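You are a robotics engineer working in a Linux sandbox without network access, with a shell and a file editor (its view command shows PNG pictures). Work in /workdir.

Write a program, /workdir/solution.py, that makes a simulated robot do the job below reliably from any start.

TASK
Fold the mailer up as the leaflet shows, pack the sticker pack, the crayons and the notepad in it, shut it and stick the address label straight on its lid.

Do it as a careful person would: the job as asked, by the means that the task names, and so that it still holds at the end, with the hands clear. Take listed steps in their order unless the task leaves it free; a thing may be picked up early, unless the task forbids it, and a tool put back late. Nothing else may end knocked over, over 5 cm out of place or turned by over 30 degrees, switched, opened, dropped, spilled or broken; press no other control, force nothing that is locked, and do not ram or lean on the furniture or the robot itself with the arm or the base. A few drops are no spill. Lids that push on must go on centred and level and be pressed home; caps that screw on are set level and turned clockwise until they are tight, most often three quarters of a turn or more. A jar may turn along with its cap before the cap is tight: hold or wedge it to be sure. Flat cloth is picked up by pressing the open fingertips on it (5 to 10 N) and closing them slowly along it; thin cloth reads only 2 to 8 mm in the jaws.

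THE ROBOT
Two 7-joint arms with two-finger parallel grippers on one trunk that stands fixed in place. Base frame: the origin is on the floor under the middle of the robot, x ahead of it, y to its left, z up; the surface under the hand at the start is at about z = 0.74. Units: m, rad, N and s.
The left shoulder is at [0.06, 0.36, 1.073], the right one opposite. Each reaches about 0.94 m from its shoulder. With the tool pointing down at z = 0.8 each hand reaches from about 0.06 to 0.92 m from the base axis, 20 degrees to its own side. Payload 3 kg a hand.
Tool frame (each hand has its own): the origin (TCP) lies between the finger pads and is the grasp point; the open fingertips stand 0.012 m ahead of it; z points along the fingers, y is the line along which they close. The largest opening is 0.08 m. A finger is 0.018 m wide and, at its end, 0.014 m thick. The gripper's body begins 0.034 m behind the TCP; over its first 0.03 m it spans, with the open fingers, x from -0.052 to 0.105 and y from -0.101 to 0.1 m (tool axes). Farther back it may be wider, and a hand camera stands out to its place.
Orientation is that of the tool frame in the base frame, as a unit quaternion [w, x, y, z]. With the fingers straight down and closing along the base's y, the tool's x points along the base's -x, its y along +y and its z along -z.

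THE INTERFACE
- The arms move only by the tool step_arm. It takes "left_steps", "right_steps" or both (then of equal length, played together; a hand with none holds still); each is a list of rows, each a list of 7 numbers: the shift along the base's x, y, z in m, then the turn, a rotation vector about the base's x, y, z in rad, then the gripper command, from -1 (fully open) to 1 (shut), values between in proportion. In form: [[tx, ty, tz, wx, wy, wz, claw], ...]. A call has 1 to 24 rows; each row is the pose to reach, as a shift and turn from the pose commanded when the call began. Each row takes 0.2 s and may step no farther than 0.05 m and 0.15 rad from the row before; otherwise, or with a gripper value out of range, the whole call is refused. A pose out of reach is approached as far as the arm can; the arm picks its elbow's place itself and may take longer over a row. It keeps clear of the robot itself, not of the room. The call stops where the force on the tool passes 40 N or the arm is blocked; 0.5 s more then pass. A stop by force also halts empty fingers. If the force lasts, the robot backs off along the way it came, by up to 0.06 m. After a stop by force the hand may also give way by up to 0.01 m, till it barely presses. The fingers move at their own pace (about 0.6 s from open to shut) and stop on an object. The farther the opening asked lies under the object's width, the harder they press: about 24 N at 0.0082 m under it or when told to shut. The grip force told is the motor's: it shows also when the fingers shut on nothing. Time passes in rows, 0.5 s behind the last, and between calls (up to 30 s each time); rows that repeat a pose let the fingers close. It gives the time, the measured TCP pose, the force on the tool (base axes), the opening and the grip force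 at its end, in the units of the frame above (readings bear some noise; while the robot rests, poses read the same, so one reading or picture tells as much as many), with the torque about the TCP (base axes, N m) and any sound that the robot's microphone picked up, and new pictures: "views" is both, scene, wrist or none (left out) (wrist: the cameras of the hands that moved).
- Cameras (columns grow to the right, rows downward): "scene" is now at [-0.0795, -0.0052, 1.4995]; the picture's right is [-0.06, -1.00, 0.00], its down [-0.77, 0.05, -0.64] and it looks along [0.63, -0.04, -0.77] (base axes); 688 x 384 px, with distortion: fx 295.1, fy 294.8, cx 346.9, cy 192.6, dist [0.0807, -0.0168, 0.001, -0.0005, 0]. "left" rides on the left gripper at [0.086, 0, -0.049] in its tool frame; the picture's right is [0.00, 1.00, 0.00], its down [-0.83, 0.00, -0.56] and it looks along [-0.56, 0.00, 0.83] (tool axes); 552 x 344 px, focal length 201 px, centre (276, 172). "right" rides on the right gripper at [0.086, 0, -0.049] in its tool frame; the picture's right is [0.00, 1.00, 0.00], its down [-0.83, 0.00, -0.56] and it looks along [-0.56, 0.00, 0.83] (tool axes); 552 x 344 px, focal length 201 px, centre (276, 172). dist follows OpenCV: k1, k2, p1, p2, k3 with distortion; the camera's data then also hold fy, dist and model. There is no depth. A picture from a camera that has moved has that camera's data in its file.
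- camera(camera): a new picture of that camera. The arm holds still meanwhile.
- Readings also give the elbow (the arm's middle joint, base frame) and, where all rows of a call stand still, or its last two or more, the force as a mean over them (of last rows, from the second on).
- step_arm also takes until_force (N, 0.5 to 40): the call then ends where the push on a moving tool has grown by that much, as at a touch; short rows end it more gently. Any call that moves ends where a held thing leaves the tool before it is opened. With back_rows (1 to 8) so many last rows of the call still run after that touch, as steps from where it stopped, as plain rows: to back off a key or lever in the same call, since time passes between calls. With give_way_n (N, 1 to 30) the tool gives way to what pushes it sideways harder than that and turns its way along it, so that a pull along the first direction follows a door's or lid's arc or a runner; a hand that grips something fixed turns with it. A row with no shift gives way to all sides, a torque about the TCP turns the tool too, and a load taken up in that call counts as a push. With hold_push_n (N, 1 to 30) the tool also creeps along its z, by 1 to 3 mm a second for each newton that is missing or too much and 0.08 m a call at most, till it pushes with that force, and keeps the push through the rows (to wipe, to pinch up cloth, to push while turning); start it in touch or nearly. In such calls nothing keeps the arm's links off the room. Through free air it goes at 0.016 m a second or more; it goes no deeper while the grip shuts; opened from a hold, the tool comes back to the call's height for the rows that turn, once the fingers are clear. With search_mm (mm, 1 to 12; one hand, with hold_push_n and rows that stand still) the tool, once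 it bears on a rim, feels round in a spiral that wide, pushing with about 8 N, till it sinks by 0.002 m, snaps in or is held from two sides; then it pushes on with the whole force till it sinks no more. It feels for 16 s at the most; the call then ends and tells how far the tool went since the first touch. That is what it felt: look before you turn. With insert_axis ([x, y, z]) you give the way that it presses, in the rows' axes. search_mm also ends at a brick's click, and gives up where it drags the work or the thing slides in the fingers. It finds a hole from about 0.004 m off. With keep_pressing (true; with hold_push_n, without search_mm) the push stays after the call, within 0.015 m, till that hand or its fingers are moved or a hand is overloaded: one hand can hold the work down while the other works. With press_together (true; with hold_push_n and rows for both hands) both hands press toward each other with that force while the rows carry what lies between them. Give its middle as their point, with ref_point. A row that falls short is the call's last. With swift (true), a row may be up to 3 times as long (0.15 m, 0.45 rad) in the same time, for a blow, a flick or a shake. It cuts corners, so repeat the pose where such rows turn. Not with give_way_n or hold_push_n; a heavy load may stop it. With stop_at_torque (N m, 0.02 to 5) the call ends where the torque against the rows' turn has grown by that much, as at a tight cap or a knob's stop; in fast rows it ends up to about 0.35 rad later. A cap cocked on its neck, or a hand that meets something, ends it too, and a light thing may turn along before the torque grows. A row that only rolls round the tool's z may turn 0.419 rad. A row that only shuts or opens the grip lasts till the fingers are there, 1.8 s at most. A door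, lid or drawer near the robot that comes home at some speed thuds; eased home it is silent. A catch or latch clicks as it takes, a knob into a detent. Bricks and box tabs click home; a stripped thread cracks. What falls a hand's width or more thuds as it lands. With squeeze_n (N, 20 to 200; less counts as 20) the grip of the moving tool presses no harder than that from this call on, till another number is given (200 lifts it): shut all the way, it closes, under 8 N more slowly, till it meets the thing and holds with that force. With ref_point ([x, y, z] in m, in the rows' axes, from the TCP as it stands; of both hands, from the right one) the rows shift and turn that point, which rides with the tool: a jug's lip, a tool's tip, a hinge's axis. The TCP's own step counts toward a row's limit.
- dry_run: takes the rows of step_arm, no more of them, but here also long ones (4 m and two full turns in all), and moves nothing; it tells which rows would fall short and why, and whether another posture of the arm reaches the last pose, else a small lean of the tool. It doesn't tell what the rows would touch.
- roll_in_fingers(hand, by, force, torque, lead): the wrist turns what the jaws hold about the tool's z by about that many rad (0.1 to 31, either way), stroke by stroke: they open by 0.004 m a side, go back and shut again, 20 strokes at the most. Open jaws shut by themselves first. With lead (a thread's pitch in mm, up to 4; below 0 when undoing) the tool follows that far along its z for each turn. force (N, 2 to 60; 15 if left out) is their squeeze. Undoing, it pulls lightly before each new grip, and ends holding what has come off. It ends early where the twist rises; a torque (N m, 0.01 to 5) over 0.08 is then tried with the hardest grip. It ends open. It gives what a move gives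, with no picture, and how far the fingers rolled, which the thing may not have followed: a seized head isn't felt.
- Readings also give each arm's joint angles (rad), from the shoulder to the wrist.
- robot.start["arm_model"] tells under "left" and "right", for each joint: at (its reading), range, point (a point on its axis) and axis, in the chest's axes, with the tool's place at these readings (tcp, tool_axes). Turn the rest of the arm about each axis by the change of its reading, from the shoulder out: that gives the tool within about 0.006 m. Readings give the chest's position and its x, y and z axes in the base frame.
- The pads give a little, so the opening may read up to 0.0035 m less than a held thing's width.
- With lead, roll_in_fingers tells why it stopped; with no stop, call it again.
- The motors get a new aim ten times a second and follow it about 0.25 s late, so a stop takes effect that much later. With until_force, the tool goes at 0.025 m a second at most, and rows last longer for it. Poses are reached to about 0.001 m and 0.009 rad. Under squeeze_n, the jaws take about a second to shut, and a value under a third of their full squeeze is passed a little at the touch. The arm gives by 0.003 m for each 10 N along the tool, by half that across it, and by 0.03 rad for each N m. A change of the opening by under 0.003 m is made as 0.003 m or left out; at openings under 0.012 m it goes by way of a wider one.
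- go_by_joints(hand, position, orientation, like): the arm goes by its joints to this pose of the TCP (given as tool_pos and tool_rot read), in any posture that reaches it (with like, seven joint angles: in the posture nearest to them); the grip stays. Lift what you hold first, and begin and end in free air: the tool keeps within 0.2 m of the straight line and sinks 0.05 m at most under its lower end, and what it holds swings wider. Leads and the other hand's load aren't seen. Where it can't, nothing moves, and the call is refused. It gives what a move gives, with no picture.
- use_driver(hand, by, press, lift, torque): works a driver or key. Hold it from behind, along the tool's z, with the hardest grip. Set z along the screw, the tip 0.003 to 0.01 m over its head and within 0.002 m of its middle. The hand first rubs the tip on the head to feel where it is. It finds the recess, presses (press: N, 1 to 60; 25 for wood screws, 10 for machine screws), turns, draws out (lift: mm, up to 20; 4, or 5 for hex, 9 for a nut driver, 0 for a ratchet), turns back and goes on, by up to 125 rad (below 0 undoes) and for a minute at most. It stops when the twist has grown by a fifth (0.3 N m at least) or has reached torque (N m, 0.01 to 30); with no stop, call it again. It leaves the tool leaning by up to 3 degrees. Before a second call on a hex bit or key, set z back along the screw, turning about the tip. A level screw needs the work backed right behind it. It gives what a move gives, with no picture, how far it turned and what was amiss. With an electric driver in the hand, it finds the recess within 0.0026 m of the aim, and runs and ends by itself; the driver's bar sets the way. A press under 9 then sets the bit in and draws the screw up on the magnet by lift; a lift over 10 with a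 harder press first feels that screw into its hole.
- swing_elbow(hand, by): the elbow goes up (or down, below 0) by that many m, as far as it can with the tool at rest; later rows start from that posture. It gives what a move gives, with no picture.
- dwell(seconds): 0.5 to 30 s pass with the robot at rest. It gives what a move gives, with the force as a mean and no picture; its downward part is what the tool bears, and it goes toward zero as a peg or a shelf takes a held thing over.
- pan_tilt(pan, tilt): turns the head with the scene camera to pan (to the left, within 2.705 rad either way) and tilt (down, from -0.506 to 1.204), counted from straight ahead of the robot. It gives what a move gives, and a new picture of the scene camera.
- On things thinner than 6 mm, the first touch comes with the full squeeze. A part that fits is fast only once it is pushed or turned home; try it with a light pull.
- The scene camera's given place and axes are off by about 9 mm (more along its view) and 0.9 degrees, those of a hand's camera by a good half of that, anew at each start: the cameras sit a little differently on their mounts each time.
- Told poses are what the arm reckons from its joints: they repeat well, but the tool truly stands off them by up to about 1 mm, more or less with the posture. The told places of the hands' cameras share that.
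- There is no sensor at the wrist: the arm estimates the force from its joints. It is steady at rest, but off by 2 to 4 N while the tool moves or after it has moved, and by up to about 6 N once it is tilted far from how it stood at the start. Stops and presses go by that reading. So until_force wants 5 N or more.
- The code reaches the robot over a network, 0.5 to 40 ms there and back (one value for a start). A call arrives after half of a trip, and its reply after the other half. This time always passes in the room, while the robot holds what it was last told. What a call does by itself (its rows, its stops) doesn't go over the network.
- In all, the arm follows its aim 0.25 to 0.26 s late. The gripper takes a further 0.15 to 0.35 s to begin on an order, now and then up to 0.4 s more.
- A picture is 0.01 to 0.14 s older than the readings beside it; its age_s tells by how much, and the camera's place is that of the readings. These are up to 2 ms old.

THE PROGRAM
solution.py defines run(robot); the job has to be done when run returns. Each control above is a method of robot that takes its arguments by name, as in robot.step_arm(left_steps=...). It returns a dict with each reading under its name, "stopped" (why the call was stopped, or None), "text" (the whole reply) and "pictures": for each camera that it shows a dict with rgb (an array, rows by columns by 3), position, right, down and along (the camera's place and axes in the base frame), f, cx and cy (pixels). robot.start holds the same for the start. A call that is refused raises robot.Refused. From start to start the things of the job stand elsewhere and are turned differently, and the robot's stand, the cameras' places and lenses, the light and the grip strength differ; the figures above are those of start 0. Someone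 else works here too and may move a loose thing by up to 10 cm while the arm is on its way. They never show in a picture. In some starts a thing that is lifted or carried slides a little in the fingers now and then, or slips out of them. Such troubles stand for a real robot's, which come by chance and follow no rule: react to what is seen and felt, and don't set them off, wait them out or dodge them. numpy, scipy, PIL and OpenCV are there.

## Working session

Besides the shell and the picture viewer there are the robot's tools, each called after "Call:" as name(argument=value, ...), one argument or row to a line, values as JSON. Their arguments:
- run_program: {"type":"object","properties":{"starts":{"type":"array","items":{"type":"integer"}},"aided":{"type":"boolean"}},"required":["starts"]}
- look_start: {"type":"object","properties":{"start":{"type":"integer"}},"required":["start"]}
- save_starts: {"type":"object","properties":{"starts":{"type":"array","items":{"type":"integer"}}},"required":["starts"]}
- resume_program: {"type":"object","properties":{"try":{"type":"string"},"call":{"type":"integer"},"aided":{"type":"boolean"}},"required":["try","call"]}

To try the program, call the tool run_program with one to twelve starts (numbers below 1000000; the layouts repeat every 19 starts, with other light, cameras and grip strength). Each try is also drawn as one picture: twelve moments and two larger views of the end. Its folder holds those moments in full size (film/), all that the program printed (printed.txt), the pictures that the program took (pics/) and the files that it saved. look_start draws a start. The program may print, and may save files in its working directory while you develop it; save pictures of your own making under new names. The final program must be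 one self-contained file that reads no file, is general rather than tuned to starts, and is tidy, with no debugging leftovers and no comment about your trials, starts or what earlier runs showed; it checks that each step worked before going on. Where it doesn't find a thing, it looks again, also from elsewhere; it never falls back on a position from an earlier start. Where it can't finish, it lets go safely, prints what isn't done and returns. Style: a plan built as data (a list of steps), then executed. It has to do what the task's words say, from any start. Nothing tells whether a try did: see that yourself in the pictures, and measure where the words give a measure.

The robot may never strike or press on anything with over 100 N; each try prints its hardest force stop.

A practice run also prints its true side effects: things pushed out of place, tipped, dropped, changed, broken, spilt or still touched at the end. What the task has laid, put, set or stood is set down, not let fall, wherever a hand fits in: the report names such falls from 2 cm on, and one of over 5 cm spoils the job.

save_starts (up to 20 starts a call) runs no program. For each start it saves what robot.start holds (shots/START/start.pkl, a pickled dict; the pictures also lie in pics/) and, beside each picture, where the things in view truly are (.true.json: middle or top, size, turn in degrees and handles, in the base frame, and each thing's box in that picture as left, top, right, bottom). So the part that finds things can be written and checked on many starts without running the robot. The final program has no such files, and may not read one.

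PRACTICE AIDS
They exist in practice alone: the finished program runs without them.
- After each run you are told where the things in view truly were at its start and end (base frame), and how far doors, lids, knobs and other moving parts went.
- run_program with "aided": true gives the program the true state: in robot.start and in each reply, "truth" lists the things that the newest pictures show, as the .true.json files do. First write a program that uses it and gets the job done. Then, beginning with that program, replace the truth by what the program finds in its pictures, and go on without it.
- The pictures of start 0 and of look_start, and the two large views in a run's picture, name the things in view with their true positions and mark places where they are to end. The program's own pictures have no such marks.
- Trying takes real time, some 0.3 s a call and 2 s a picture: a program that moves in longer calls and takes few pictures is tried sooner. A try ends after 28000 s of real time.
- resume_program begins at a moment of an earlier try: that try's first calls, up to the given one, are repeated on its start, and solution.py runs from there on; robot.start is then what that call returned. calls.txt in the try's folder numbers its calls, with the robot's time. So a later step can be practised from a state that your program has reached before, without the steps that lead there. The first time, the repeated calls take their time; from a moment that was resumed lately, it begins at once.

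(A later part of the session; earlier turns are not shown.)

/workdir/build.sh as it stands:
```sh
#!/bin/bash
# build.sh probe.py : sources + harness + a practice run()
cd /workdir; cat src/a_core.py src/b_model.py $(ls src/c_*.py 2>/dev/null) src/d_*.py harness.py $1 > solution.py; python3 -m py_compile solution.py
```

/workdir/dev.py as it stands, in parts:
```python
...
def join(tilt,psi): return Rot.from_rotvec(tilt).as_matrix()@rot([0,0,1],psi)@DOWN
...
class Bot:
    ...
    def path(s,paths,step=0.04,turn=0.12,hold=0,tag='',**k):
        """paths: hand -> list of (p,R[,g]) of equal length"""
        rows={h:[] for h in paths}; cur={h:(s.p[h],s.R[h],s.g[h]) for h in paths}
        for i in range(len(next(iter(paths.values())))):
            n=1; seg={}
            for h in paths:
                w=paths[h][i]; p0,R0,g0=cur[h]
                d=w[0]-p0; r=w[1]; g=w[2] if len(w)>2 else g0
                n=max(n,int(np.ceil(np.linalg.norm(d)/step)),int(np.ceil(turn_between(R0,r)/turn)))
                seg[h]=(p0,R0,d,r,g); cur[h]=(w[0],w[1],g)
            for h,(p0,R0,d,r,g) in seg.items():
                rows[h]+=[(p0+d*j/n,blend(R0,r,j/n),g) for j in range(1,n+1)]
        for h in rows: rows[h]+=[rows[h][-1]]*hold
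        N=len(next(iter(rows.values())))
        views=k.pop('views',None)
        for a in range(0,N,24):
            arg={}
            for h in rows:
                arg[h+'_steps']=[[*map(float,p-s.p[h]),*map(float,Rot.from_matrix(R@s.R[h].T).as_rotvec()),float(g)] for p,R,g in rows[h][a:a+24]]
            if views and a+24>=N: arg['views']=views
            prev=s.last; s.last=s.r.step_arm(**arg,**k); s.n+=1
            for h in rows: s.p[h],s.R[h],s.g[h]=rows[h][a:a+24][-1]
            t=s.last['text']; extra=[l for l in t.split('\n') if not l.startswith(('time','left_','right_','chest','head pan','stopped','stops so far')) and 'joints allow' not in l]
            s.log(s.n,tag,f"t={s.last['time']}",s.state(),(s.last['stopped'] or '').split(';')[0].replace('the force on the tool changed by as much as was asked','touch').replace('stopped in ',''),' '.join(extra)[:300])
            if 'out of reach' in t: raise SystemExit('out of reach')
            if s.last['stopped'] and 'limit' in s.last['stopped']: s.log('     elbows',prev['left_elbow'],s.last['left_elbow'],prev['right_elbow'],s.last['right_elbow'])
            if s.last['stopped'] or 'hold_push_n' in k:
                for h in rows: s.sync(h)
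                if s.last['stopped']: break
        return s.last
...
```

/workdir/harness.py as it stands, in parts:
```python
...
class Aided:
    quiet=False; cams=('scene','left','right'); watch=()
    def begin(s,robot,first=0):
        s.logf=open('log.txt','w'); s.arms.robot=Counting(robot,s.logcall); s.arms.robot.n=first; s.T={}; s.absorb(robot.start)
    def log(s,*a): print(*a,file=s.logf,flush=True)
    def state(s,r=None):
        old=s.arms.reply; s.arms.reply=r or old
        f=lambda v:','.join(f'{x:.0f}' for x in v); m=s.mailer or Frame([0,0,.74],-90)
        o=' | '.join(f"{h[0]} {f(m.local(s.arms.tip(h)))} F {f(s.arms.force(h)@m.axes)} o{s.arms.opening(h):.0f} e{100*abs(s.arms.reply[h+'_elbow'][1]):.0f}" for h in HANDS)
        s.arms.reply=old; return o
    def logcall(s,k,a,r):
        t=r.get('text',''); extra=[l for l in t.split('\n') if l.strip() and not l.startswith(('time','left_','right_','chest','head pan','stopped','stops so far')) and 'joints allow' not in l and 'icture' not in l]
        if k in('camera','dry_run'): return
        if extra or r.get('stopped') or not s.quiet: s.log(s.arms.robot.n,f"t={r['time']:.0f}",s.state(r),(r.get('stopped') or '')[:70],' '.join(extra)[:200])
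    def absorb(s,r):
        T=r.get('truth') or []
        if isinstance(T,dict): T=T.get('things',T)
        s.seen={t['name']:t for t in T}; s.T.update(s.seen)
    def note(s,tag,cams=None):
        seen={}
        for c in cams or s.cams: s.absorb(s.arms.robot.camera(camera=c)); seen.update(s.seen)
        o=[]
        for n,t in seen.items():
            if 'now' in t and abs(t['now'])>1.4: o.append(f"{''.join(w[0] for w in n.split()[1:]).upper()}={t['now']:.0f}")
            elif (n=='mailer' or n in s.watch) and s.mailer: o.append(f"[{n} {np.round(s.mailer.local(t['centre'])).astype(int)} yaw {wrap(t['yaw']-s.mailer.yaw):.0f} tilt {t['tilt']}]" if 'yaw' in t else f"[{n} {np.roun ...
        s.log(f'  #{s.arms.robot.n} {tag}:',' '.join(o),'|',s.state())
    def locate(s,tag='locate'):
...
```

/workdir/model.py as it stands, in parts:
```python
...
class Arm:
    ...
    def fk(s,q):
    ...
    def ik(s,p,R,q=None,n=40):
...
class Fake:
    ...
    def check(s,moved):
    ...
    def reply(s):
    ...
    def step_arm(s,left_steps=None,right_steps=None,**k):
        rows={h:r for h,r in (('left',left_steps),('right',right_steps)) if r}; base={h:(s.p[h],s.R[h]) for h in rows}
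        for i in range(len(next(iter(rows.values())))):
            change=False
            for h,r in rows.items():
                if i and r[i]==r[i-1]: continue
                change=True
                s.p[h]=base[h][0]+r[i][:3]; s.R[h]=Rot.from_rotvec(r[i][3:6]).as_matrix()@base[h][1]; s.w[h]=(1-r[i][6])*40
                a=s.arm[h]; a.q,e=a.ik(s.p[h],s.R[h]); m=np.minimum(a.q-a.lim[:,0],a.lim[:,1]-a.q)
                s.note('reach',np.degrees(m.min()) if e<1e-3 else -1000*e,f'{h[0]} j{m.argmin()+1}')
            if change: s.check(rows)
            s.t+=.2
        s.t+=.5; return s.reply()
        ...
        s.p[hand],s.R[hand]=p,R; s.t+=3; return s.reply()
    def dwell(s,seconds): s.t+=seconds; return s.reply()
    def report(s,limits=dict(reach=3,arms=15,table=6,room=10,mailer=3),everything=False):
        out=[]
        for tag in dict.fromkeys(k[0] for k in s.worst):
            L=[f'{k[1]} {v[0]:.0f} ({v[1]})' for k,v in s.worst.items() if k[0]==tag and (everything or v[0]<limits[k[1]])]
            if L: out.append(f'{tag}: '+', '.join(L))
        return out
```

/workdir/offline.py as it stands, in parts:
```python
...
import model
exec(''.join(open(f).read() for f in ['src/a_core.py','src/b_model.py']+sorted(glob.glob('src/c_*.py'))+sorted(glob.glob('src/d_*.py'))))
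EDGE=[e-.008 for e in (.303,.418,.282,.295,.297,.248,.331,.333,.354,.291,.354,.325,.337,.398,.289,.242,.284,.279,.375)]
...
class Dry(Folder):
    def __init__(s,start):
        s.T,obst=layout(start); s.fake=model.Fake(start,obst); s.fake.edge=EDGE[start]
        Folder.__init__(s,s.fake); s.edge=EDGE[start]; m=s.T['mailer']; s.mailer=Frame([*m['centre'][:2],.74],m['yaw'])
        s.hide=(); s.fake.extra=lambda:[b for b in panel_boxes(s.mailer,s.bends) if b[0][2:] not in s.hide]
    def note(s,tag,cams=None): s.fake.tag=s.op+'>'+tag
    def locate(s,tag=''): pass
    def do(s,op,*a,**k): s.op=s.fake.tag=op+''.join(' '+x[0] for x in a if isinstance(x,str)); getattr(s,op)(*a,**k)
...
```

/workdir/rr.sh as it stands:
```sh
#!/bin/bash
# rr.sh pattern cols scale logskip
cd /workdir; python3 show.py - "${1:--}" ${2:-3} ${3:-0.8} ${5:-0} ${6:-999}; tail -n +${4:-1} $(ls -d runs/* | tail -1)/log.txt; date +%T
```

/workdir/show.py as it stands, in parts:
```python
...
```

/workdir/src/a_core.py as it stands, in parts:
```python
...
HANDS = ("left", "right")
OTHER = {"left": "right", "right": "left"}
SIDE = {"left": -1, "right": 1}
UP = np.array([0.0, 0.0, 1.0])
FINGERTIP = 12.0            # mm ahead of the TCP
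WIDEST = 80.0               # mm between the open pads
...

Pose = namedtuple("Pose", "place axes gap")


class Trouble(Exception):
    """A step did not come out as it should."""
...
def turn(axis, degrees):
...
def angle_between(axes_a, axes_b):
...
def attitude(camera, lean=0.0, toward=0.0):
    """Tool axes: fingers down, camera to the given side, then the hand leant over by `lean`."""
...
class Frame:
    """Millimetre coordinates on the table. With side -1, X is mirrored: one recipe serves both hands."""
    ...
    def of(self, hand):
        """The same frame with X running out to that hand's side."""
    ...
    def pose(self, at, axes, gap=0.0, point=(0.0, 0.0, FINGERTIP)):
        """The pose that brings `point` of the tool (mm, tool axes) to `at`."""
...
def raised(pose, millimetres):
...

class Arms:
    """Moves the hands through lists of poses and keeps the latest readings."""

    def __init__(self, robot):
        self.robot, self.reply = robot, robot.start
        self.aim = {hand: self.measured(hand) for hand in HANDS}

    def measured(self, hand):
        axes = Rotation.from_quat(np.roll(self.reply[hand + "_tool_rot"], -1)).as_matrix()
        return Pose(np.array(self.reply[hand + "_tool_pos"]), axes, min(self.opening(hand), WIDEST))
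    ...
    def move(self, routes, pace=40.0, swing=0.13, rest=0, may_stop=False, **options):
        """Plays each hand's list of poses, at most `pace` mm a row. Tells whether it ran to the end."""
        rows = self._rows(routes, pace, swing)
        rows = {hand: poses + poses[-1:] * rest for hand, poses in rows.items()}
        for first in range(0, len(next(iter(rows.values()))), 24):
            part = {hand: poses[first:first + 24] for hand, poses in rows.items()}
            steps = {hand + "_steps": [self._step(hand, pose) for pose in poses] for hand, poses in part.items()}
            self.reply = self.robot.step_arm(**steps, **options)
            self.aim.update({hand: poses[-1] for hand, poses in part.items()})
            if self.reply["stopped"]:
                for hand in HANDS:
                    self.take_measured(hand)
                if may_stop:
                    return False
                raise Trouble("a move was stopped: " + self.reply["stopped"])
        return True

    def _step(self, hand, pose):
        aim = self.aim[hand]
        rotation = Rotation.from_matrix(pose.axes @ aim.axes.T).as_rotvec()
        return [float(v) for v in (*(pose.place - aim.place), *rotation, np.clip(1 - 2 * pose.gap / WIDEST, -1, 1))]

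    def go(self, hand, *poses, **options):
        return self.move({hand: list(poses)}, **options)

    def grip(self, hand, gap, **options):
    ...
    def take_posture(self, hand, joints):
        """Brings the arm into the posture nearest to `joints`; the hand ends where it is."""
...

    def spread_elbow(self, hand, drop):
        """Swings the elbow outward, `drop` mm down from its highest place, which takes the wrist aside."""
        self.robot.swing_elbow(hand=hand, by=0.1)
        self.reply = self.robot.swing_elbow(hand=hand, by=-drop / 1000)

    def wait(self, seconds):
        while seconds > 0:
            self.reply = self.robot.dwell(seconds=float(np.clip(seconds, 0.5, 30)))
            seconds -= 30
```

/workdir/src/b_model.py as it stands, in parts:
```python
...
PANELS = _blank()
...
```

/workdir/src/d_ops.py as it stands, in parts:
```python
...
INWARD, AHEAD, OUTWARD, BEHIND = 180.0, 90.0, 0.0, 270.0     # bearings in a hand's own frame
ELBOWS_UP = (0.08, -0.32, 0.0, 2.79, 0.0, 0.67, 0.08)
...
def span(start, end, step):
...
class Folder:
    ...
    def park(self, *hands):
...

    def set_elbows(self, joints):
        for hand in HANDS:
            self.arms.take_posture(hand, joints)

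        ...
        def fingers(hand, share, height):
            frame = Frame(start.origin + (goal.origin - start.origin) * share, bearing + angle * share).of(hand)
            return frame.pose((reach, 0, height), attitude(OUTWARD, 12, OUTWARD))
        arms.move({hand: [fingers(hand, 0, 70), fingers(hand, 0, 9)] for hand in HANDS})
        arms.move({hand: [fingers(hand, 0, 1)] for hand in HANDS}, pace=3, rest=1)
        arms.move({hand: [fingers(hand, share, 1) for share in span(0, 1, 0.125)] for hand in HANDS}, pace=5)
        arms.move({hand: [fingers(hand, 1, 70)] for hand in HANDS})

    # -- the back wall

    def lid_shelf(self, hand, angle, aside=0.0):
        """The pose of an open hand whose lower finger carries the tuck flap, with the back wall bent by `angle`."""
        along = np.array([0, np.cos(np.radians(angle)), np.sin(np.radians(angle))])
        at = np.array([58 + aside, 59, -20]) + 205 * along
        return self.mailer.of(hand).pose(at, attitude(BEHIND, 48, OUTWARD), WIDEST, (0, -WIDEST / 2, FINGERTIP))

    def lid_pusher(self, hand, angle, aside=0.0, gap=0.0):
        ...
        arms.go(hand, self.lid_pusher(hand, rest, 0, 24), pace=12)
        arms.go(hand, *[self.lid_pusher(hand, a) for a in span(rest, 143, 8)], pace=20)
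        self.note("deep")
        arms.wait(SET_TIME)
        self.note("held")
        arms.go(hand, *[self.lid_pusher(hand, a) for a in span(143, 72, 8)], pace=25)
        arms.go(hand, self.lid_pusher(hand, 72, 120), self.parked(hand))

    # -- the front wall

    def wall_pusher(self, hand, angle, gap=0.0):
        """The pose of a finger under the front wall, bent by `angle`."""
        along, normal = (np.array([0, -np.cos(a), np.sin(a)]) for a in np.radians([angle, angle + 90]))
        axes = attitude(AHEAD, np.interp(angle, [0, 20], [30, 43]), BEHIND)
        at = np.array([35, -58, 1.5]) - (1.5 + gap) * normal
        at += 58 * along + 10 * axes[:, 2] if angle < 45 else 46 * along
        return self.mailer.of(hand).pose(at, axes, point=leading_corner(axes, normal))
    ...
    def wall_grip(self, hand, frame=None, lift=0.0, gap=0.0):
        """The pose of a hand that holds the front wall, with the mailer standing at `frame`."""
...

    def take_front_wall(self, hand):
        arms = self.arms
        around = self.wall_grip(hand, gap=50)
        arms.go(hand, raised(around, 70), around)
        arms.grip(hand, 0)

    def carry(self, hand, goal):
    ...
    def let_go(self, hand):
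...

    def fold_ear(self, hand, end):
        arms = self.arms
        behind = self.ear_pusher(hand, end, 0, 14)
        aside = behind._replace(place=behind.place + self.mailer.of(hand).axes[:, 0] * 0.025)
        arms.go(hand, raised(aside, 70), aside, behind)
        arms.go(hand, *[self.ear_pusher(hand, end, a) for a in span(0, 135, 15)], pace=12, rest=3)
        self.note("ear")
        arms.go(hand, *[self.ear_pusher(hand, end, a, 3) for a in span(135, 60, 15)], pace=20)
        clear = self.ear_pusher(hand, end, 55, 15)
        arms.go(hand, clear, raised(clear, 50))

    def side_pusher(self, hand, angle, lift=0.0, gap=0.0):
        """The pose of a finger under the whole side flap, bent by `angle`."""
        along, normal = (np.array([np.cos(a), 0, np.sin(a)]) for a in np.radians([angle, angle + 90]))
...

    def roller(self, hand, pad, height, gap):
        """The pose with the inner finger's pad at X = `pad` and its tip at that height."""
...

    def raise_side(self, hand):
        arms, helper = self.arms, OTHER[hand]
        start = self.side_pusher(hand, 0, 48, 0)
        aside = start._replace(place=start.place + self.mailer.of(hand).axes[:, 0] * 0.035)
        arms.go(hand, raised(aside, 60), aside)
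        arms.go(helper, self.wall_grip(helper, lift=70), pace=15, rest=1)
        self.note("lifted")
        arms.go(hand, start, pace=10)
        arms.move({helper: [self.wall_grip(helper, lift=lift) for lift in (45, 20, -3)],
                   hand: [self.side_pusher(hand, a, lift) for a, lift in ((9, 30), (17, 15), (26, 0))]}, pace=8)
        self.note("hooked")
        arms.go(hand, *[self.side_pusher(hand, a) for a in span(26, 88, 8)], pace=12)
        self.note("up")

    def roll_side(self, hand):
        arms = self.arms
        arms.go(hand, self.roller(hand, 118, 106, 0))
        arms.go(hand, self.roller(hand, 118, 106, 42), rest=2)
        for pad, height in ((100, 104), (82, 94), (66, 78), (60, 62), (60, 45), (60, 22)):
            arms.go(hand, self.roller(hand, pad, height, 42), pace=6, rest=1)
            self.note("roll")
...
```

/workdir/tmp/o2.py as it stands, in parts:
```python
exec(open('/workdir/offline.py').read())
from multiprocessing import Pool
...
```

```bash
cd /workdir && ./rr.sh scene 5 0.55
```

```text
runs/034_start0 14
99 t=188 l -330,430,190 F -1,1,0 o0 e36 | r 330,430,190 F 0,-0,1 o0 e55  
100 t=190 l -330,430,190 F -3,2,1 o0 e36 | r 330,430,189 F 1,0,-0 o0 e36  
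  #103 EARS:  | l -330,430,190 F -3,2,1 o0 e36 | r 330,430,189 F 1,0,-0 o0 e36
104 t=194 l -411,22,190 F -1,-0,1 o0 e36 | r 75,-59,34 F -0,-0,1 o50 e23  
105 t=196 l -411,22,190 F -1,-0,1 o0 e36 | r 75,-59,34 F -1,-1,0 o3 e23  
  #108 pinched: [mailer [ 1 -1  2] yaw 0 tilt 0] FW=90 BW=76 | l -411,22,190 F -1,-0,1 o0 e36 | r 75,-59,34 F -1,-1,0 o3 e23
109 t=197 l -411,22,190 F -3,-1,0 o0 e36 | r 78,-12,34 F 2,-3,12 o3 e23  
110 t=198 l -410,10,190 F -3,-1,0 o0 e36 | r 76,-59,34 F 1,-2,11 o3 e23  right hand out of reach, approached as far as the arm can: row 1
111 t=200 l -410,10,190 F -3,0,1 o0 e36 | r 75,-59,34 F 1,-2,12 o3 e17  
  #114 carried: [mailer [ 1 -1  1] yaw 0 tilt 0] FW=90 BW=76 | l -410,10,190 F -3,0,1 o0 e36 | r 75,-59,34 F 1,-2,12 o3 e17
115 t=202 l -170,-12,136 F -1,-0,-1 o0 e31 | r 75,-59,34 F -1,-2,12 o3 e17  
116 t=202 l -170,-12,136 F -1,-0,-1 o0 e31 | r 75,-59,34 F 0,-2,12 o3 e17  left hand out of reach, approached as far as the arm can: row 1
117 t=203 l -170,-12,136 F -1,-0,-1 o0 e31 | r 75,-59,34 F 1,-2,11 o3 e17  
  #122 ear: [mailer [2 0 2] yaw 0 tilt 0] FW=90 BW=76 LFE=132 | l -75,-17,36 F -2,-1,-1 o0 e24 | r 76,-59,34 F 1,-2,11 o3 e17
  #129 ear: [mailer [3 1 1] yaw 0 tilt 0] LBE=126 LFE=69 FW=90 BW=73 | l -80,22,37 F -2,-2,-0 o0 e25 | r 76,-58,34 F 2,-0,9 o3 e17
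  #134 ears: [mailer [2 0 2] yaw 0 tilt 0] LBE=65 FW=90 LFE=69 BW=73 | l -143,47,79 F 0,1,-1 o0 e48 | r 76,-58,34 F 2,-1,10 o3 e17
135 t=229 l -254,-15,32 F 1,0,0 o0 e52 | r 76,-58,34 F 2,-0,9 o3 e17  
136 t=231 l -255,-15,32 F 1,0,1 o0 e51 | r 76,-59,104 F 1,-1,1 o3 e26  
  #139 lifted: [mailer [  1 -13  37] yaw 0 tilt 36] FW=54 LBE=65 | l -255,-15,32 F 1,0,1 o0 e51 | r 76,-59,104 F 1,-1,1 o3 e26
140 t=232 l -220,-15,31 F -4,1,0 o0 e48 | r 77,-59,104 F 4,-2,1 o3 e26  
141 t=235 l -208,-15,37 F -4,2,0 o0 e47 | r 77,-59,33 F 4,0,7 o3 e18  
  #144 hooked: [mailer [3 0 1] yaw 0 tilt 0] LIW=14 LWT=16 FW=89 LOW=9 LFE=69 LBE=65 | l -208,-15,37 F -4,2,0 o0 e47 | r 77,-59,33 F 4,0,7 o3 e18
145 t=240 l -117,-15,105 F -0,1,-1 o0 e33 | r 75,-59,33 F -0,2,7 o3 e18  
  #148 up: [mailer [1 0 2] yaw 0 tilt 0] FW=89 LFE=69 LBE=65 LWT=19 BW=70 | l -117,-15,105 F -0,1,-1 o0 e33 | r 75,-59,33 F -0,2,7 o3 e18
149 t=240 l -118,-12,106 F 0,-0,-0 o0 e32 | r 75,-59,33 F 0,2,7 o3 e18  
150 t=242 l -139,-12,102 F 1,-1,-1 o42 e33 | r 75,-59,33 F -0,2,7 o3 e18  
151 t=243 l -121,-12,101 F -0,0,-1 o42 e32 | r 75,-59,33 F 0,2,6 o3 e18  
  #154 roll: [mailer [1 0 2] yaw 0 tilt 0] FW=89 LFE=69 LBE=65 LWT=19 | l -121,-12,101 F -0,0,-1 o42 e32 | r 75,-59,33 F 0,2,6 o3 e18
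155 t=245 l -103,-12,90 F 1,-2,1 o42 e32 | r 75,-59,33 F -0,2,6 o3 e18  
  #158 roll: [mailer [1 0 1] yaw 0 tilt 0] LFE=69 FW=89 LBE=65 LWT=19 | l -103,-12,90 F 1,-2,1 o42 e32 | r 75,-59,33 F -0,2,6 o3 e18
159 t=246 l -87,-12,75 F 1,-0,-1 o42 e30 | r 75,-59,33 F 0,2,7 o3 e18  
  #162 roll: [mailer [2 0 2] yaw 0 tilt 0] LFE=69 FW=89 LBE=65 LWT=19 BW=70 | l -87,-12,75 F 1,-0,-1 o42 e30 | r 75,-59,33 F 0,2,7 o3 e18
163 t=248 l -81,-12,58 F 1,-0,-1 o42 e29 | r 75,-59,33 F 0,2,7 o3 e18  
  #166 roll: [mailer [2 0 2] yaw 0 tilt 0] LFE=69 LBE=65 FW=89 LWT=19 BW=70 | l -81,-12,58 F 1,-0,-1 o42 e29 | r 75,-59,33 F 0,2,7 o3 e18
167 t=249 l -80,-10,49 F 0,-0,19 o41 e29 | r 75,-59,33 F -0,4,7 o3 e18  
  #170 roll: [mailer [ 2 -1  1] yaw 0 tilt 0] LFE=70 LBE=65 FW=92 LWT=19 BW=70 | l -80,-10,49 F 0,-0,19 o41 e29 | r 75,-59,33 F -0,4,7 o3 e18
171 t=250 l -79,-9,50 F 1,1,8 o42 e29 | r 76,-59,33 F 0,2,1 o3 e18 stopped in row 3 (left hand): the force on the tool passed its limit a 
12:04:07
```

View /workdir/tmp/a.png

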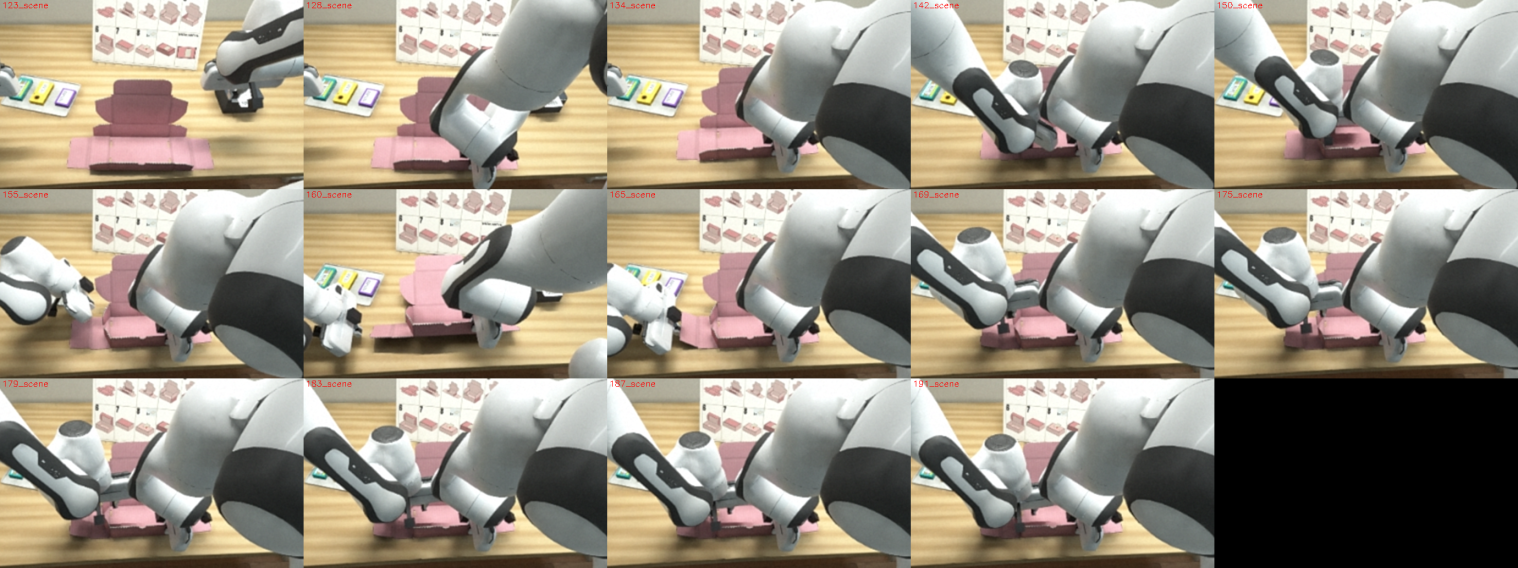

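```bash
cd /workdir && python3 - <<'E'
s=open('src/a_core.py').read()
s=s.replace('''class Arms:
''','''class Chain:
    """An arm's joints, for choosing where its elbow stands."""

    def __init__(self, hand, model):
        self.side = SIDE[hand]
        self.at, self.range, self.points, self.axes = (np.array(model[k]) for k in ("at", "range", "point", "axis"))

    def links(self, joints):
        """A point on each joint's axis, and the axes."""
        points, axes = self.points.copy(), self.axes.copy()
        for k, change in enumerate(joints - self.at):
            rotation = turn(axes[k], np.degrees(change)).T
            points[k:], axes[k:] = (points[k:] - points[k]) @ rotation + points[k], axes[k:] @ rotation
        return points, axes

    def swing(self, joints):
        """How many degrees the elbow stands outward of its highest place."""
        shoulder, elbow, wrist = self.links(joints)[0][[1, 3, 5]]
        outward = np.cross(wrist - shoulder, UP)
        upward = np.cross(outward, wrist - shoulder) / np.linalg.norm(wrist - shoulder)
        return np.degrees(np.arctan2(self.side * (elbow - shoulder) @ outward, (elbow - shoulder) @ upward))

    def swung(self, joints, swing, steps=40):
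        """Joint angles that leave the hand in place and bring the elbow toward that swing."""
        for _ in range(steps):
            points, axes = self.links(joints)
            idle = 0.025 * np.linalg.svd(np.vstack([axes.T, np.cross(points, axes).T]))[2][-1]
            best = min((joints, joints + idle, joints - idle), key=lambda q: abs(self.swing(q) - swing))
            if best is joints or np.any((best < self.range[:, 0] + 0.03) | (best > self.range[:, 1] - 0.03)):
                break
            joints = best
        return joints


class Arms:
''')
s=s.replace('''        self.aim = {hand: self.measured(hand) for hand in HANDS}
''','''        self.aim = {hand: self.measured(hand) for hand in HANDS}
        self.chains = {hand: Chain(hand, robot.start["arm_model"][hand]) for hand in HANDS}
''')
a=s.index('    def spread_elbow'); b=s.index('    def wait(')
s=s[:a]+'''    def set_elbow(self, hand, swing):
        """Swings the elbow that many degrees outward of its highest place, with the hand at rest in free air."""
        chain = self.chains[hand]
        for _ in range(5):
            joints = np.array(self.reply[hand + "_joint angles"])
            wanted = chain.swung(joints, swing)
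            if abs(chain.swing(joints) - swing) < 4 or np.abs(wanted - joints).max() < 0.03:
                return
            try:
                self.take_posture(hand, wanted)
            except self.robot.Refused:
                return

'''+s[b:]
open('src/a_core.py','w').write(s)

s=open('src/d_ops.py').read()
a=s.index('    def side_pusher'); b=s.index('    def roller')
s=s[:a]+'''    def side_shelf(self, hand, angle, lift=0.0, aside=0.0):
        """The pose of an open hand whose lower finger carries the side flap, bent by `angle`."""
        along = np.array([np.cos(np.radians(angle)), 0, np.sin(np.radians(angle))])
        axes = attitude(BEHIND, np.interp(angle, [40, 90], [42, 15]), OUTWARD)
        edge = np.array([98.3 + aside, np.interp(angle, [15, 60], [-35, -12]), lift]) + 121 * along
        return self.mailer.of(hand).pose(edge, axes, WIDEST, (0, -WIDEST / 2, FINGERTIP - 20))

'''+s[b:]
a=s.index('    def raise_side'); b=s.index('    def roll_side')
s=s[:a]+'''    def raise_side(self, hand):
        arms, helper = self.arms, OTHER[hand]
        aside = self.side_shelf(hand, 0, 30, 35)
        arms.go(hand, raised(aside, 60))
        arms.set_elbow(hand, 5)
        arms.move({hand: [aside], helper: [self.wall_grip(helper, lift=48)]}, pace=12, rest=1)
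        self.note("lifted")
        arms.go(hand, self.side_shelf(hand, 0, 30), pace=8)
        arms.move({helper: [self.wall_grip(helper, lift=lift) for lift in (24, -3)],
                   hand: [self.side_shelf(hand, 10, 15), self.side_shelf(hand, 20)]}, pace=8)
        self.note("hooked")
        arms.go(hand, *[self.side_shelf(hand, a) for a in span(20, 94, 8)], pace=12, rest=2)
        self.note("up")
        arms.go(hand, *[self.side_shelf(hand, a) for a in span(94, 38, 8)], self.side_shelf(hand, 38, 0, 25), pace=20)
        self.note("rest")

'''+s[b:]
s=s.replace('''        arms.go(hand, self.roller(hand, 118, 106, 0))
        arms.go(hand, self.roller(hand, 118, 106, 42), rest=2)
        for pad, height in ((100, 104), (82, 94), (66, 78), (60, 62), (60, 45), (60, 22)):''','''        arms.go(hand, self.side_shelf(hand, 38, 0, 110))
        arms.go(hand, self.roller(hand, 225, 62, 42))
        arms.set_elbow(hand, 10)
        arms.go(hand, *[self.roller(hand, pad, height, 42) for pad, height in ((205, 62), (170, 86), (140, 100))], pace=12)
        for pad, height in ((114, 104), (98, 102), (82, 94), (66, 78), (60, 62), (60, 45), (60, 22)):''')
s=s.replace('''        arms.go(hand, raised(around, 70), around)
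''','''        arms.go(hand, raised(around, 70))
        arms.set_elbow(hand, 25)
        arms.go(hand, around)
''')
s=s.replace('''        arms.go(hand, raised(aside, 70), aside, behind)
''','''        arms.go(hand, raised(aside, 70))
        arms.set_elbow(hand, 10 if end < 0 else 0)
        arms.go(hand, aside, behind)
''')
open('src/d_ops.py','w').write(s)
s=open('model.py').read()
s=s.replace("            if change: s.check(rows)","            if change: s.check(rows); s.note('elbow',640-1000*s.arm['left'].fk(s.arm['left'].q)[2][3][1],'')")
s=s.replace("room=10,mailer=3)","room=10,mailer=3,elbow=160)")
open('model.py','w').write(s)
E
cat > tmp/t.py <<'E'
exec(open('offline.py').read())
for y,work,hold in ((-.08,'left','right'),(0.01,'right','left')):
    d=Dry(0); d.mailer=Frame([.42,y,.74],-90); d.bends={'front wall':90,'back wall':76}
    d.do('park'); d.do('set_elbows',ELBOWS_UP)
    d.fake.worst={}
    d.do('take_front_wall',hold)
    d.hide=tuple(n for n in PANELS if n.startswith(work) and 'wing' not in n)
    d.do('fold_ear',work,-1); d.do('fold_ear',work,1); d.do('raise_side',work); d.do('roll_side',work)
    r=d.fake.reply()
    print(work,np.round(r['left_elbow'],2),np.round(r['right_elbow'],2)); print('   '+'\n   '.join(d.fake.report()))
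E
python3 tmp/t.py
```

```text
left [0.32 0.47 1.25] [ 0.25 -0.39  1.33]
   fold_ear l: reach 0 (l j1), arms 13 (slab/box), room 5 (l cam/tray), mailer 2 (l box/m left lid wing), elbow 43 ()
   fold_ear l>ear: elbow 80 ()
   raise_side l: elbow 39 ()
   raise_side l>hooked: reach 0 (l j1)
   raise_side l>up: reach 2 (l j1), elbow 109 ()
   roll_side l: room -2 (l elbow/wall), elbow 14 ()
right [0.27 0.36 1.32] [ 0.25 -0.46  1.32]
   fold_ear r: arms 14 (box/slab), mailer 2 (r box/m right lid wing)
   raise_side r>hooked: reach 1 (r j1)
```

```bash
cd /workdir && python3 - <<'E'
s=open('src/a_core.py').read()
old=s[s.index('        for first in range(0, len(next(iter(rows.values()))), 24):'):s.index('            steps = {hand')]
s=s.replace(old,'''        while any(rows.values()):
            count = min(self._rows_in_call(hand, poses) for hand, poses in rows.items())
            part = {hand: poses[:count] for hand, poses in rows.items()}
            rows = {hand: poses[count:] for hand, poses in rows.items()}
''')
s=s.replace('''                raise Trouble("a move was stopped: " + self.reply["stopped"])
        return True
''','''                raise Trouble("a move was stopped: " + self.reply["stopped"])
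            for hand in part:
                if abs(self.reply[hand + "_elbow"][1]) > ELBOW_ROOM[hand]:
                    self.reply = self.robot.swing_elbow(hand=hand, by=0.1)
        return True

    def _rows_in_call(self, hand, poses):
        """An elbow wanders as the hand turns, so a call ends once the hand has turned some way."""
        turned = [angle_between(self.aim[hand].axes, pose.axes) for pose in poses[:24]]
        return next((k for k, angle in enumerate(turned) if angle > max(0.45, turned[0])), len(turned))
''')
s=s.replace('''
Pose = namedtuple''','''ELBOW_ROOM = {"left": 0.44, "right": 0.5}        # m that an elbow may stand out to its side

Pose = namedtuple''')
open('src/a_core.py','w').write(s)
s=open('model.py').read()
s=s.replace("    def dwell(s","""    def swing_elbow(s,hand,by):
        a=s.arm[hand]; c=s.chains[hand]
        if c.swing(a.q)>11: a.q=a.ik(s.p[hand],s.R[hand],c.swung(a.q,11,400))[0]
        s.t+=2; s.swings=getattr(s,'swings',0)+1; return s.reply()
    def dwell(s""")
open('model.py','w').write(s)
s=open('offline.py').read()
s=s.replace("s.edge=EDGE[start]; m=","s.fake.chains=s.arms.chains; s.edge=EDGE[start]; m=")
open('offline.py','w').write(s)
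E
python3 tmp/t.py
cat > tmp/p.py <<'E'
class J(Aided,Folder): pass
def run(robot):
    j=J(robot); j.begin(robot,98); a=j.arms; j.quiet=True
    j.set_elbows(ELBOWS_UP)
    j.locate('EARS')
    j.take_front_wall('right'); j.note('pinched')
    j.carry('right',Frame([.42,-.08,.74],-90)); j.note('carried')
    j.fold_ear('left',-1); j.fold_ear('left',1); j.note('ears')
    j.raise_side('left'); j.roll_side('left')
    j.let_go('right'); j.park(); j.locate('END')
E
./build.sh tmp/p.py
```

```text
left [0.24 0.35 1.35] [ 0.25 -0.39  1.33]
   fold_ear l: reach 0 (l j1), arms 13 (slab/box), room 5 (l cam/tray), mailer 2 (l box/m left lid wing), elbow 139 ()
   raise_side l>hooked: reach 0 (l j1)
   raise_side l>up: reach 2 (l j1), elbow 113 ()
   roll_side l: reach 1 (l j1), room 5 (l elbow/wall), elbow 23 ()
right [0.27 0.36 1.32] [ 0.25 -0.46  1.32]
   fold_ear r: arms 14 (box/slab), mailer 2 (r box/m right lid wing)
   raise_side r>hooked: reach 1 (r j1)
```

```bash
cd /workdir && cat > tmp/t2.py <<'E'
exec(open('offline.py').read())
d=Dry(0); d.mailer=Frame([.42,-.08,.74],-90); d.bends={'front wall':90,'back wall':76}
d.do('park'); d.do('set_elbows',ELBOWS_UP); d.do('take_front_wall','right')
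for k in ('step_arm','go_by_joints','swing_elbow'):
    def w(f,k):
        def g(**a):
            r=f(**a); q=r['left_joint angles']; print(d.fake.tag,k,len(a.get('left_steps',[])),np.round(q,2),'swing',round(d.arms.chains['left'].swing(q)),'y',round(r['left_elbow'][1],2)); return r
        return g
    setattr(d.fake,k,w(getattr(d.fake,k),k))
d.do('fold_ear','left',-1); d.do('fold_ear','left',1); d.do('raise_side','left'); d.do('roll_side','left')
E
python3 tmp/t2.py | head -70
```

```text
fold_ear l step_arm 4 [ 0.34 -0.22  0.18  2.86  0.08  0.5   0.04] swing -2 y 0.34
fold_ear l step_arm 3 [ 0.47 -0.02  0.33  2.78  0.02  0.38  0.09] swing 0 y 0.3
fold_ear l go_by_joints 0 [ 1.17 -0.02 -0.38  2.78 -0.02  0.38  0.11] swing 0 y 0.31
fold_ear l go_by_joints 0 [ 1.87 -0.04 -1.09  2.77 -0.08  0.38  0.16] swing 2 y 0.31
fold_ear l go_by_joints 0 [ 2.25 -0.18 -1.55  2.76 -0.45  0.42  0.41] swing 10 y 0.35
fold_ear l step_arm 3 [ 2.78 -0.57 -2.16  2.58 -1.17  0.51  0.96] swing 27 y 0.37
fold_ear l step_arm 19 [ 2.73 -1.01 -1.99  2.26 -1.33  0.92  0.94] swing 52 y 0.41
fold_ear l>ear step_arm 6 [ 2.53 -0.99 -1.95  2.4  -1.4   0.91  0.92] swing 52 y 0.46
fold_ear l>ear swing_elbow 0 [ 2.78 -0.64 -2.2   2.43 -1.1   0.58  0.79] swing 30 y 0.38
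fold_ear l>ear step_arm 3 [ 2.53 -0.55 -1.94  2.53 -0.97  0.64  0.7 ] swing 29 y 0.41
fold_ear l step_arm 3 [ 2.37 -0.7  -1.94  2.5  -1.07  0.52  0.31] swing 37 y 0.46
fold_ear l swing_elbow 0 [ 2.79 -0.32 -2.25  2.59 -0.26  0.26 -0.24] swing 14 y 0.35
fold_ear l step_arm 3 [ 2.49 -0.54 -2.1   2.53 -0.36  0.2  -0.63] swing 27 y 0.42
fold_ear l step_arm 3 [ 2.3  -0.82 -2.03  2.45 -0.5   0.22 -1.  ] swing 42 y 0.5
fold_ear l swing_elbow 0 [ 2.76 -0.41 -2.3   2.4   0.89  0.33 -2.02] swing 17 y 0.37
fold_ear l go_by_joints 0 [ 2.76 -0.41 -2.3   2.4   0.89  0.33 -2.02] swing 17 y 0.37
fold_ear l go_by_joints 0 [ 2.76 -0.41 -2.29  2.4   0.89  0.33 -2.02] swing 18 y 0.37
fold_ear l go_by_joints 0 [ 2.76 -0.41 -2.29  2.4   0.89  0.33 -2.02] swing 18 y 0.37
fold_ear l go_by_joints 0 [ 2.76 -0.41 -2.29  2.4   0.89  0.33 -2.02] swing 18 y 0.37
fold_ear l go_by_joints 0 [ 2.76 -0.41 -2.29  2.4   0.89  0.33 -2.02] swing 18 y 0.37
fold_ear l step_arm 3 [ 2.8  -0.71 -2.3   2.33  0.73  0.11 -1.98] swing 30 y 0.38
fold_ear l step_arm 10 [ 2.86 -0.7  -2.25  2.45  0.71 -0.05 -1.48] swing 31 y 0.37
fold_ear l step_arm 4 [ 2.85 -0.7  -2.4   2.39 -0.96  0.17  0.42] swing 27 y 0.38
fold_ear l step_arm 3 [ 2.82 -0.74 -2.28  2.33 -1.08  0.41  0.93] swing 32 y 0.38
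fold_ear l step_arm 3 [ 2.82 -0.81 -2.17  2.25 -1.13  0.67  1.36] swing 37 y 0.38
fold_ear l step_arm 4 [ 2.84 -0.86 -2.14  2.19 -1.14  0.77  1.49] swing 40 y 0.37
fold_ear l>ear step_arm 4 [ 2.62 -0.99 -2.05  2.29 -1.35  0.72  1.18] swing 49 y 0.44
fold_ear l>ear step_arm 3 [ 2.51 -1.05 -2.06  2.32 -1.44  0.6   0.81] swing 53 y 0.47
fold_ear l>ear swing_elbow 0 [ 2.79 -0.74 -2.33  2.36 -1.08  0.27  0.64] swing 30 y 0.39
fold_ear l>ear step_arm 4 [ 2.59 -0.91 -2.27  2.36 -1.29  0.19  0.25] swing 40 y 0.45
fold_ear l>ear swing_elbow 0 [ 2.83 -0.71 -2.42  2.47 -0.59 -0.02 -0.27] swing 27 y 0.39
fold_ear l>ear step_arm 2 [ 2.65 -0.86 -2.35  2.45 -0.73 -0.06 -0.45] swing 36 y 0.44
fold_ear l>ear swing_elbow 0 [ 2.65 -0.85 -2.35  2.46 -0.66 -0.07 -0.51] swing 36 y 0.44
fold_ear l>ear step_arm 3 [ 2.43 -0.81 -2.15  2.51 -0.67  0.07 -0.55] swing 39 y 0.48
fold_ear l>ear swing_elbow 0 [ 2.78 -0.5  -2.21  2.45  1.04  0.17 -1.87] swing 23 y 0.37
raise_side l step_arm 3 [ 2.63 -0.47 -2.08  2.53  1.17  0.18 -1.65] swing 24 y 0.39
raise_side l step_arm 3 [ 2.52 -0.39 -2.    2.6   1.34  0.26 -1.45] swing 20 y 0.39
raise_side l step_arm 3 [ 2.41 -0.28 -1.93  2.68  1.46  0.38 -1.2 ] swing 15 y 0.38
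raise_side l step_arm 2 [ 2.32 -0.17 -1.87  2.73  1.53  0.5  -1.01] swing 9 y 0.36
raise_side l go_by_joints 0 [ 2.52 -0.1  -2.07  2.73  1.56  0.56 -1.01] swing 5 y 0.34
raise_side l step_arm 6 [ 2.62 -0.47 -2.2   2.63  1.66  0.32 -1.31] swing 22 y 0.4
raise_side l>lifted step_arm 5 [ 2.65 -0.56 -2.14  2.56  1.76  0.21 -1.37] swing 27 y 0.4
raise_side l>lifted step_arm 7 [ 2.61 -0.56 -2.08  2.57  1.72  0.19 -1.31] swing 28 y 0.4
raise_side l>hooked step_arm 19 [ 2.85 -0.44 -2.17  2.48 -0.47  0.26  1.06] swing 21 y 0.34
raise_side l>hooked step_arm 4 [ 2.85 -0.51 -2.14  2.41 -0.66  0.35  1.23] swing 24 y 0.35
raise_side l>up step_arm 7 [ 2.38 -0.75 -2.14  2.67 -0.93 -0.08  1.01] swing 38 y 0.48
raise_side l>up swing_elbow 0 [ 2.38 -0.74 -2.12  2.68 -0.82 -0.09  0.91] swing 37 y 0.48
raise_side l>up step_arm 3 [ 2.23 -0.83 -2.14  2.73 -0.9  -0.08  0.82] swing 43 y 0.53
raise_side l>up swing_elbow 0 [ 2.23 -0.82 -2.14  2.74 -0.86 -0.08  0.78] swing 43 y 0.53
roll_side l step_arm 3 [ 1.79 -0.95 -2.04  2.8  -0.93  0.17  0.59] swing 53 y 0.62
roll_side l swing_elbow 0 [ 2.28 -0.22 -2.    2.74  1.39  0.51 -1.06] swing 11 y 0.39
roll_side l step_arm 4 [ 2.8  -0.23 -2.3   2.76  0.7   0.13 -0.22] swing 10 y 0.34
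roll_side l step_arm 1 [ 2.84 -0.24 -2.42  2.76  0.02  0.13  0.37] swing 9 y 0.35
roll_side l step_arm 9 [ 2.68 -0.28 -2.13  2.64 -0.33  0.27  0.83] swing 14 y 0.36
roll_side l step_arm 6 [ 2.7  -0.35 -2.12  2.58 -0.48  0.32  0.99] swing 17 y 0.36
roll_side l>roll step_arm 4 [ 2.72 -0.4  -2.12  2.54 -0.6   0.35  1.1 ] swing 20 y 0.36
roll_side l>roll step_arm 4 [ 2.75 -0.49 -2.14  2.48 -0.75  0.38  1.24] swing 24 y 0.37
roll_side l>roll step_arm 5 [ 2.76 -0.63 -2.14  2.41 -0.98  0.45  1.41] swing 30 y 0.38
roll_side l>roll step_arm 4 [ 2.75 -0.75 -2.13  2.37 -1.14  0.51  1.51] swing 36 y 0.39
roll_side l>roll step_arm 4 [ 2.72 -0.85 -2.12  2.34 -1.27  0.57  1.58] swing 41 y 0.4
roll_side l>roll step_arm 5 [ 2.7  -0.98 -2.11  2.3  -1.41  0.64  1.64] swing 48 y 0.42
roll_side l>roll step_arm 6 [ 2.65 -1.03 -2.07  2.32 -1.46  0.69  1.64] swing 51 y 0.43
roll_side l>clamp step_arm 5 [ 2.62 -1.04 -2.06  2.33 -1.47  0.7   1.64] swing 52 y 0.44
roll_side l>clamp swing_elbow 0 [ 2.78 -0.83 -2.22  2.34 -1.29  0.49  1.59] swing 38 y 0.39
roll_side l>clamp step_arm 4 [ 2.72 -0.89 -2.16  2.34 -1.35  0.55  1.6 ] swing 42 y 0.41
roll_side l>clamp step_arm 4 [ 2.7  -0.91 -2.15  2.34 -1.37  0.57  1.62] swing 43 y 0.42
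roll_side l>clamp step_arm 3 [ 2.5  -0.8  -1.86  2.42 -1.13  0.68  1.48] swing 44 y 0.44
roll_side l>clamp swing_elbow 0 [ 2.78 -0.4  -2.13  2.49 -0.55  0.38  1.11] swing 19 y 0.35
```

```bash
cd /workdir && python3 - <<'E'
s=open('src/d_ops.py').read()
s=s.replace('''        arms.go(hand, self.side_shelf(hand, 38, 0, 110))
        arms.go(hand, self.roller(hand, 225, 62, 42))
        arms.set_elbow(hand, 10)
        arms.go(hand, *[self.roller(hand, pad, height, 42) for pad, height in ((205, 62), (170, 86), (140, 100))], pace=12)''','''        arms.go(hand, self.roller(hand, 150, 120, WIDEST), self.roller(hand, 220, 120, 42), self.roller(hand, 220, 58, 42))
        arms.go(hand, *[self.roller(hand, pad, height, 42) for pad, height in ((200, 58), (170, 84), (140, 100))], pace=12)''')
s=s.replace("        arms.set_elbow(hand, 10 if end < 0 else 0)\n","")
s=s.replace("        arms.set_elbow(hand, 5)\n","")
open('src/d_ops.py','w').write(s)
s=open('harness.py').read()
s=s.replace("        if k in('camera','dry_run'): return\n","        if k in('camera','dry_run'): return\n        s.emax=max(getattr(s,'emax',0),r['left_elbow'][1])\n        if s.joints: s.log('     ',s.arms.robot.n,k,round(r['time'],1),*[f\"{np.round(r[h+'_joint angles'],1)} {s.arms.chains[h].swing(np.array(r[h+'_joint angles'])):.0f} y{r[h+'_elbow'][1]:.2f}\" for h in s.joints])\n        if k=='swing_elbow': return\n")
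s=s.replace("quiet=False;","quiet=False; joints=();")
s=s.replace("""' '.join(o),'|',s.state())""","""' '.join(o),'|',s.state(),f"emax {getattr(s,'emax',0):.2f}"); s.emax=0""")
open('harness.py','w').write(s)
E
sed -i 's/j.quiet=True$/j.quiet=True; j.joints=("left",)/' tmp/p.py; ./build.sh tmp/p.py; python3 tmp/t.py
```

```text
left [0.19 0.29 1.37] [ 0.25 -0.39  1.33]
   fold_ear l: arms 13 (slab/box), room 5 (l cam/tray), mailer 2 (l box/m left lid wing)
right [0.27 0.36 1.32] [ 0.17 -0.32  1.38]
   fold_ear r: arms 14 (box/slab), mailer 2 (r box/m right lid wing)
```

Call:
resume_program(
  try="030_start0",
  call=98,
  aided=true,
)

```text
start 0: the program crashed; ended at 273 s after 105 calls; force stops 1, the hardest at 48 N; side effects: mailer front is still touched; mailer left front ear is still touched; picture: runs/035_start0/film.png
truly, at the start (base frame, m): mailer middle [0.471, -0.109, 0.741], turned -103.0 degrees; sticker pack middle [0.639, 0.254, 0.752], turned -17.0 degrees; mailer inside top [0.475, -0.11, 0.743], turned -103.0 degrees; crayons middle [0.662, 0.329, 0.753], turned -15.0 degrees; notepad middle [0.616, 0.176, 0.752], turned -18.0 degrees; address label middle [0.531, -0.439, 0.815], turned -89.0 degrees; order tray middle [0.64, 0.255, 0.745], turned -17.0 degrees; mailer left inner wall middle [0.516, 0.078, 0.741], turned to 0.0 degrees (shut 90.0, open 0.0); mailer right wall top middle [0.434, -0.264, 0.741], turned to 0.0 degrees (shut 90.0, open 0.0); mailer right outer wall middle [0.441, -0.233, 0.741], turned to -0.0 degrees (shut 90.0, open 0.0); mailer right back ear middle [0.527, -0.247, 0.741], turned to 0.0 degrees (shut 90.0, open 0.0); mailer right inner wall middle [0.426, -0.295, 0.741], turned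 to 0.0 degrees (shut 90.0, open 0.0); mailer left wall top middle [0.508, 0.047, 0.741], turned to 0.0 degrees (shut 90.0, open 0.0); mailer right front ear middle [0.358, -0.206, 0.741], turned to -0.0 degrees (shut 90.0, open 0.0); mailer right lid wing middle [0.616, -0.255, 0.741], turned to 0.0 degrees (shut 90.0, open 0.0); label feeder middle [0.572, -0.438, 0.777], turned -89.0 degrees
truly, at the end (base frame, m): mailer middle [0.419, -0.081, 0.742], turned -90.0 degrees; sticker pack middle [0.64, 0.252, 0.752], turned -17.0 degrees; mailer inside top [0.423, -0.081, 0.743], turned -90.0 degrees; crayons middle [0.662, 0.328, 0.753], turned -15.0 degrees; address label middle [0.531, -0.439, 0.815], turned -89.0 degrees; mailer right front ear middle [0.36, -0.202, 0.769], turned to -0.9 degrees (shut 90.0, open 0.0); mailer left front ear middle [0.385, 0.023, 0.768], turned to 68.7 degrees (shut 90.0, open 0.0); mailer left back ear middle [0.466, 0.024, 0.776], turned to 65.4 degrees (shut 90.0, open 0.0); mailer left outer wall middle [0.419, 0.046, 0.742], turned to 1.8 degrees (shut 90.0, open 0.0); mailer front wall middle [0.361, -0.081, 0.77], turned to 91.8 degrees (shut 90.0, open 0.0); mailer right outer wall middle [0.419, -0.209, 0.742], turned to 0.8 degrees (shut 90.0, open 0.0); mailer left wall top middle [0.419, 0.078, 0.745], turned to 32.4 degrees (shut 90.0, open 0.0); mailer right wall top middle [0.419, -0.241, 0.742], turned to -0.3 degrees (shut 90.0, open 0.0); mailer left inner wall middle [0.419, 0.104, 0.763], turned to -0.6 degrees (shut 90.0, open 0.0); mailer back wall middle [0.488, -0.081, 0.769], turned to 69.7 degrees (shut 90.0, open 0.0); mailer right inner wall middle [0.419, -0.273, 0.743], turned to 0.3 degrees (shut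 90.0, open 0.0)
truly, parts that move: mailer left inner wall turns from 90 (shut) to 0 (open) degrees: 0 at the start, -0.6 to 8.1 on the way, -0.6 at the end; mailer right wall top turns from 90 (shut) to 0 (open) degrees: 0 at the start, -0.3 to 0 on the way, -0.3 at the end; mailer right outer wall turns from 90 (shut) to 0 (open) degrees: -0 at the start, -0 to 0.9 on the way, 0.8 at the end; mailer right back ear turns from 90 (shut) to 0 (open) degrees: 0 at the start, -1.1 to 0 on the way, -1 at the end; mailer right inner wall turns from 90 (shut) to 0 (open) degrees: 0 at the start, 0 to 0.3 on the way, 0.3 at the end; mailer left wall top turns from 90 (shut) to 0 (open) degrees: 0 at the start, 0 to 32.5 on the way, 32.4 at the end; mailer right front ear turns from 90 (shut) to 0 (open) degrees: -0 at the start, -1 to -0 on the way, -0.9 at the end; mailer right lid wing turns from 90 (shut) to 0 (open) degrees: 0 at the start, 0 to 1 on the way, 1 at the end
Traceback (most recent call last):
  File "solution.py", line 567, in run
    j.raise_side('left'); j.roll_side('left')
                          ~~~~~~~~~~~^^^^^^^^
  File "solution.py", line 509, in roll_side
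    arms.go(hand, self.roller(hand, pad, height, 42), pace=6, rest=1)
    ~~~~~~~^^^^^^^^^^^^^^^^^^^^^^^^^^^^^^^^^^^^^^^^^^^^^^^^^^^^^^^^^^
  File "solution.py", line 214, in go
    return self.move({hand: list(poses)}, **options)
           ~~~~~~~~~^^^^^^^^^^^^^^^^^^^^^^^^^^^^^^^^
  File "solution.py", line 197, in move
    raise Trouble("a move was stopped: " + self.reply["stopped"])
<run_path>.Trouble: a move was stopped: stopped in row 3 (left hand): the force on the tool passed its limit at 48 N (the readings are from after the stop); the commanded pose is now the measured one
```

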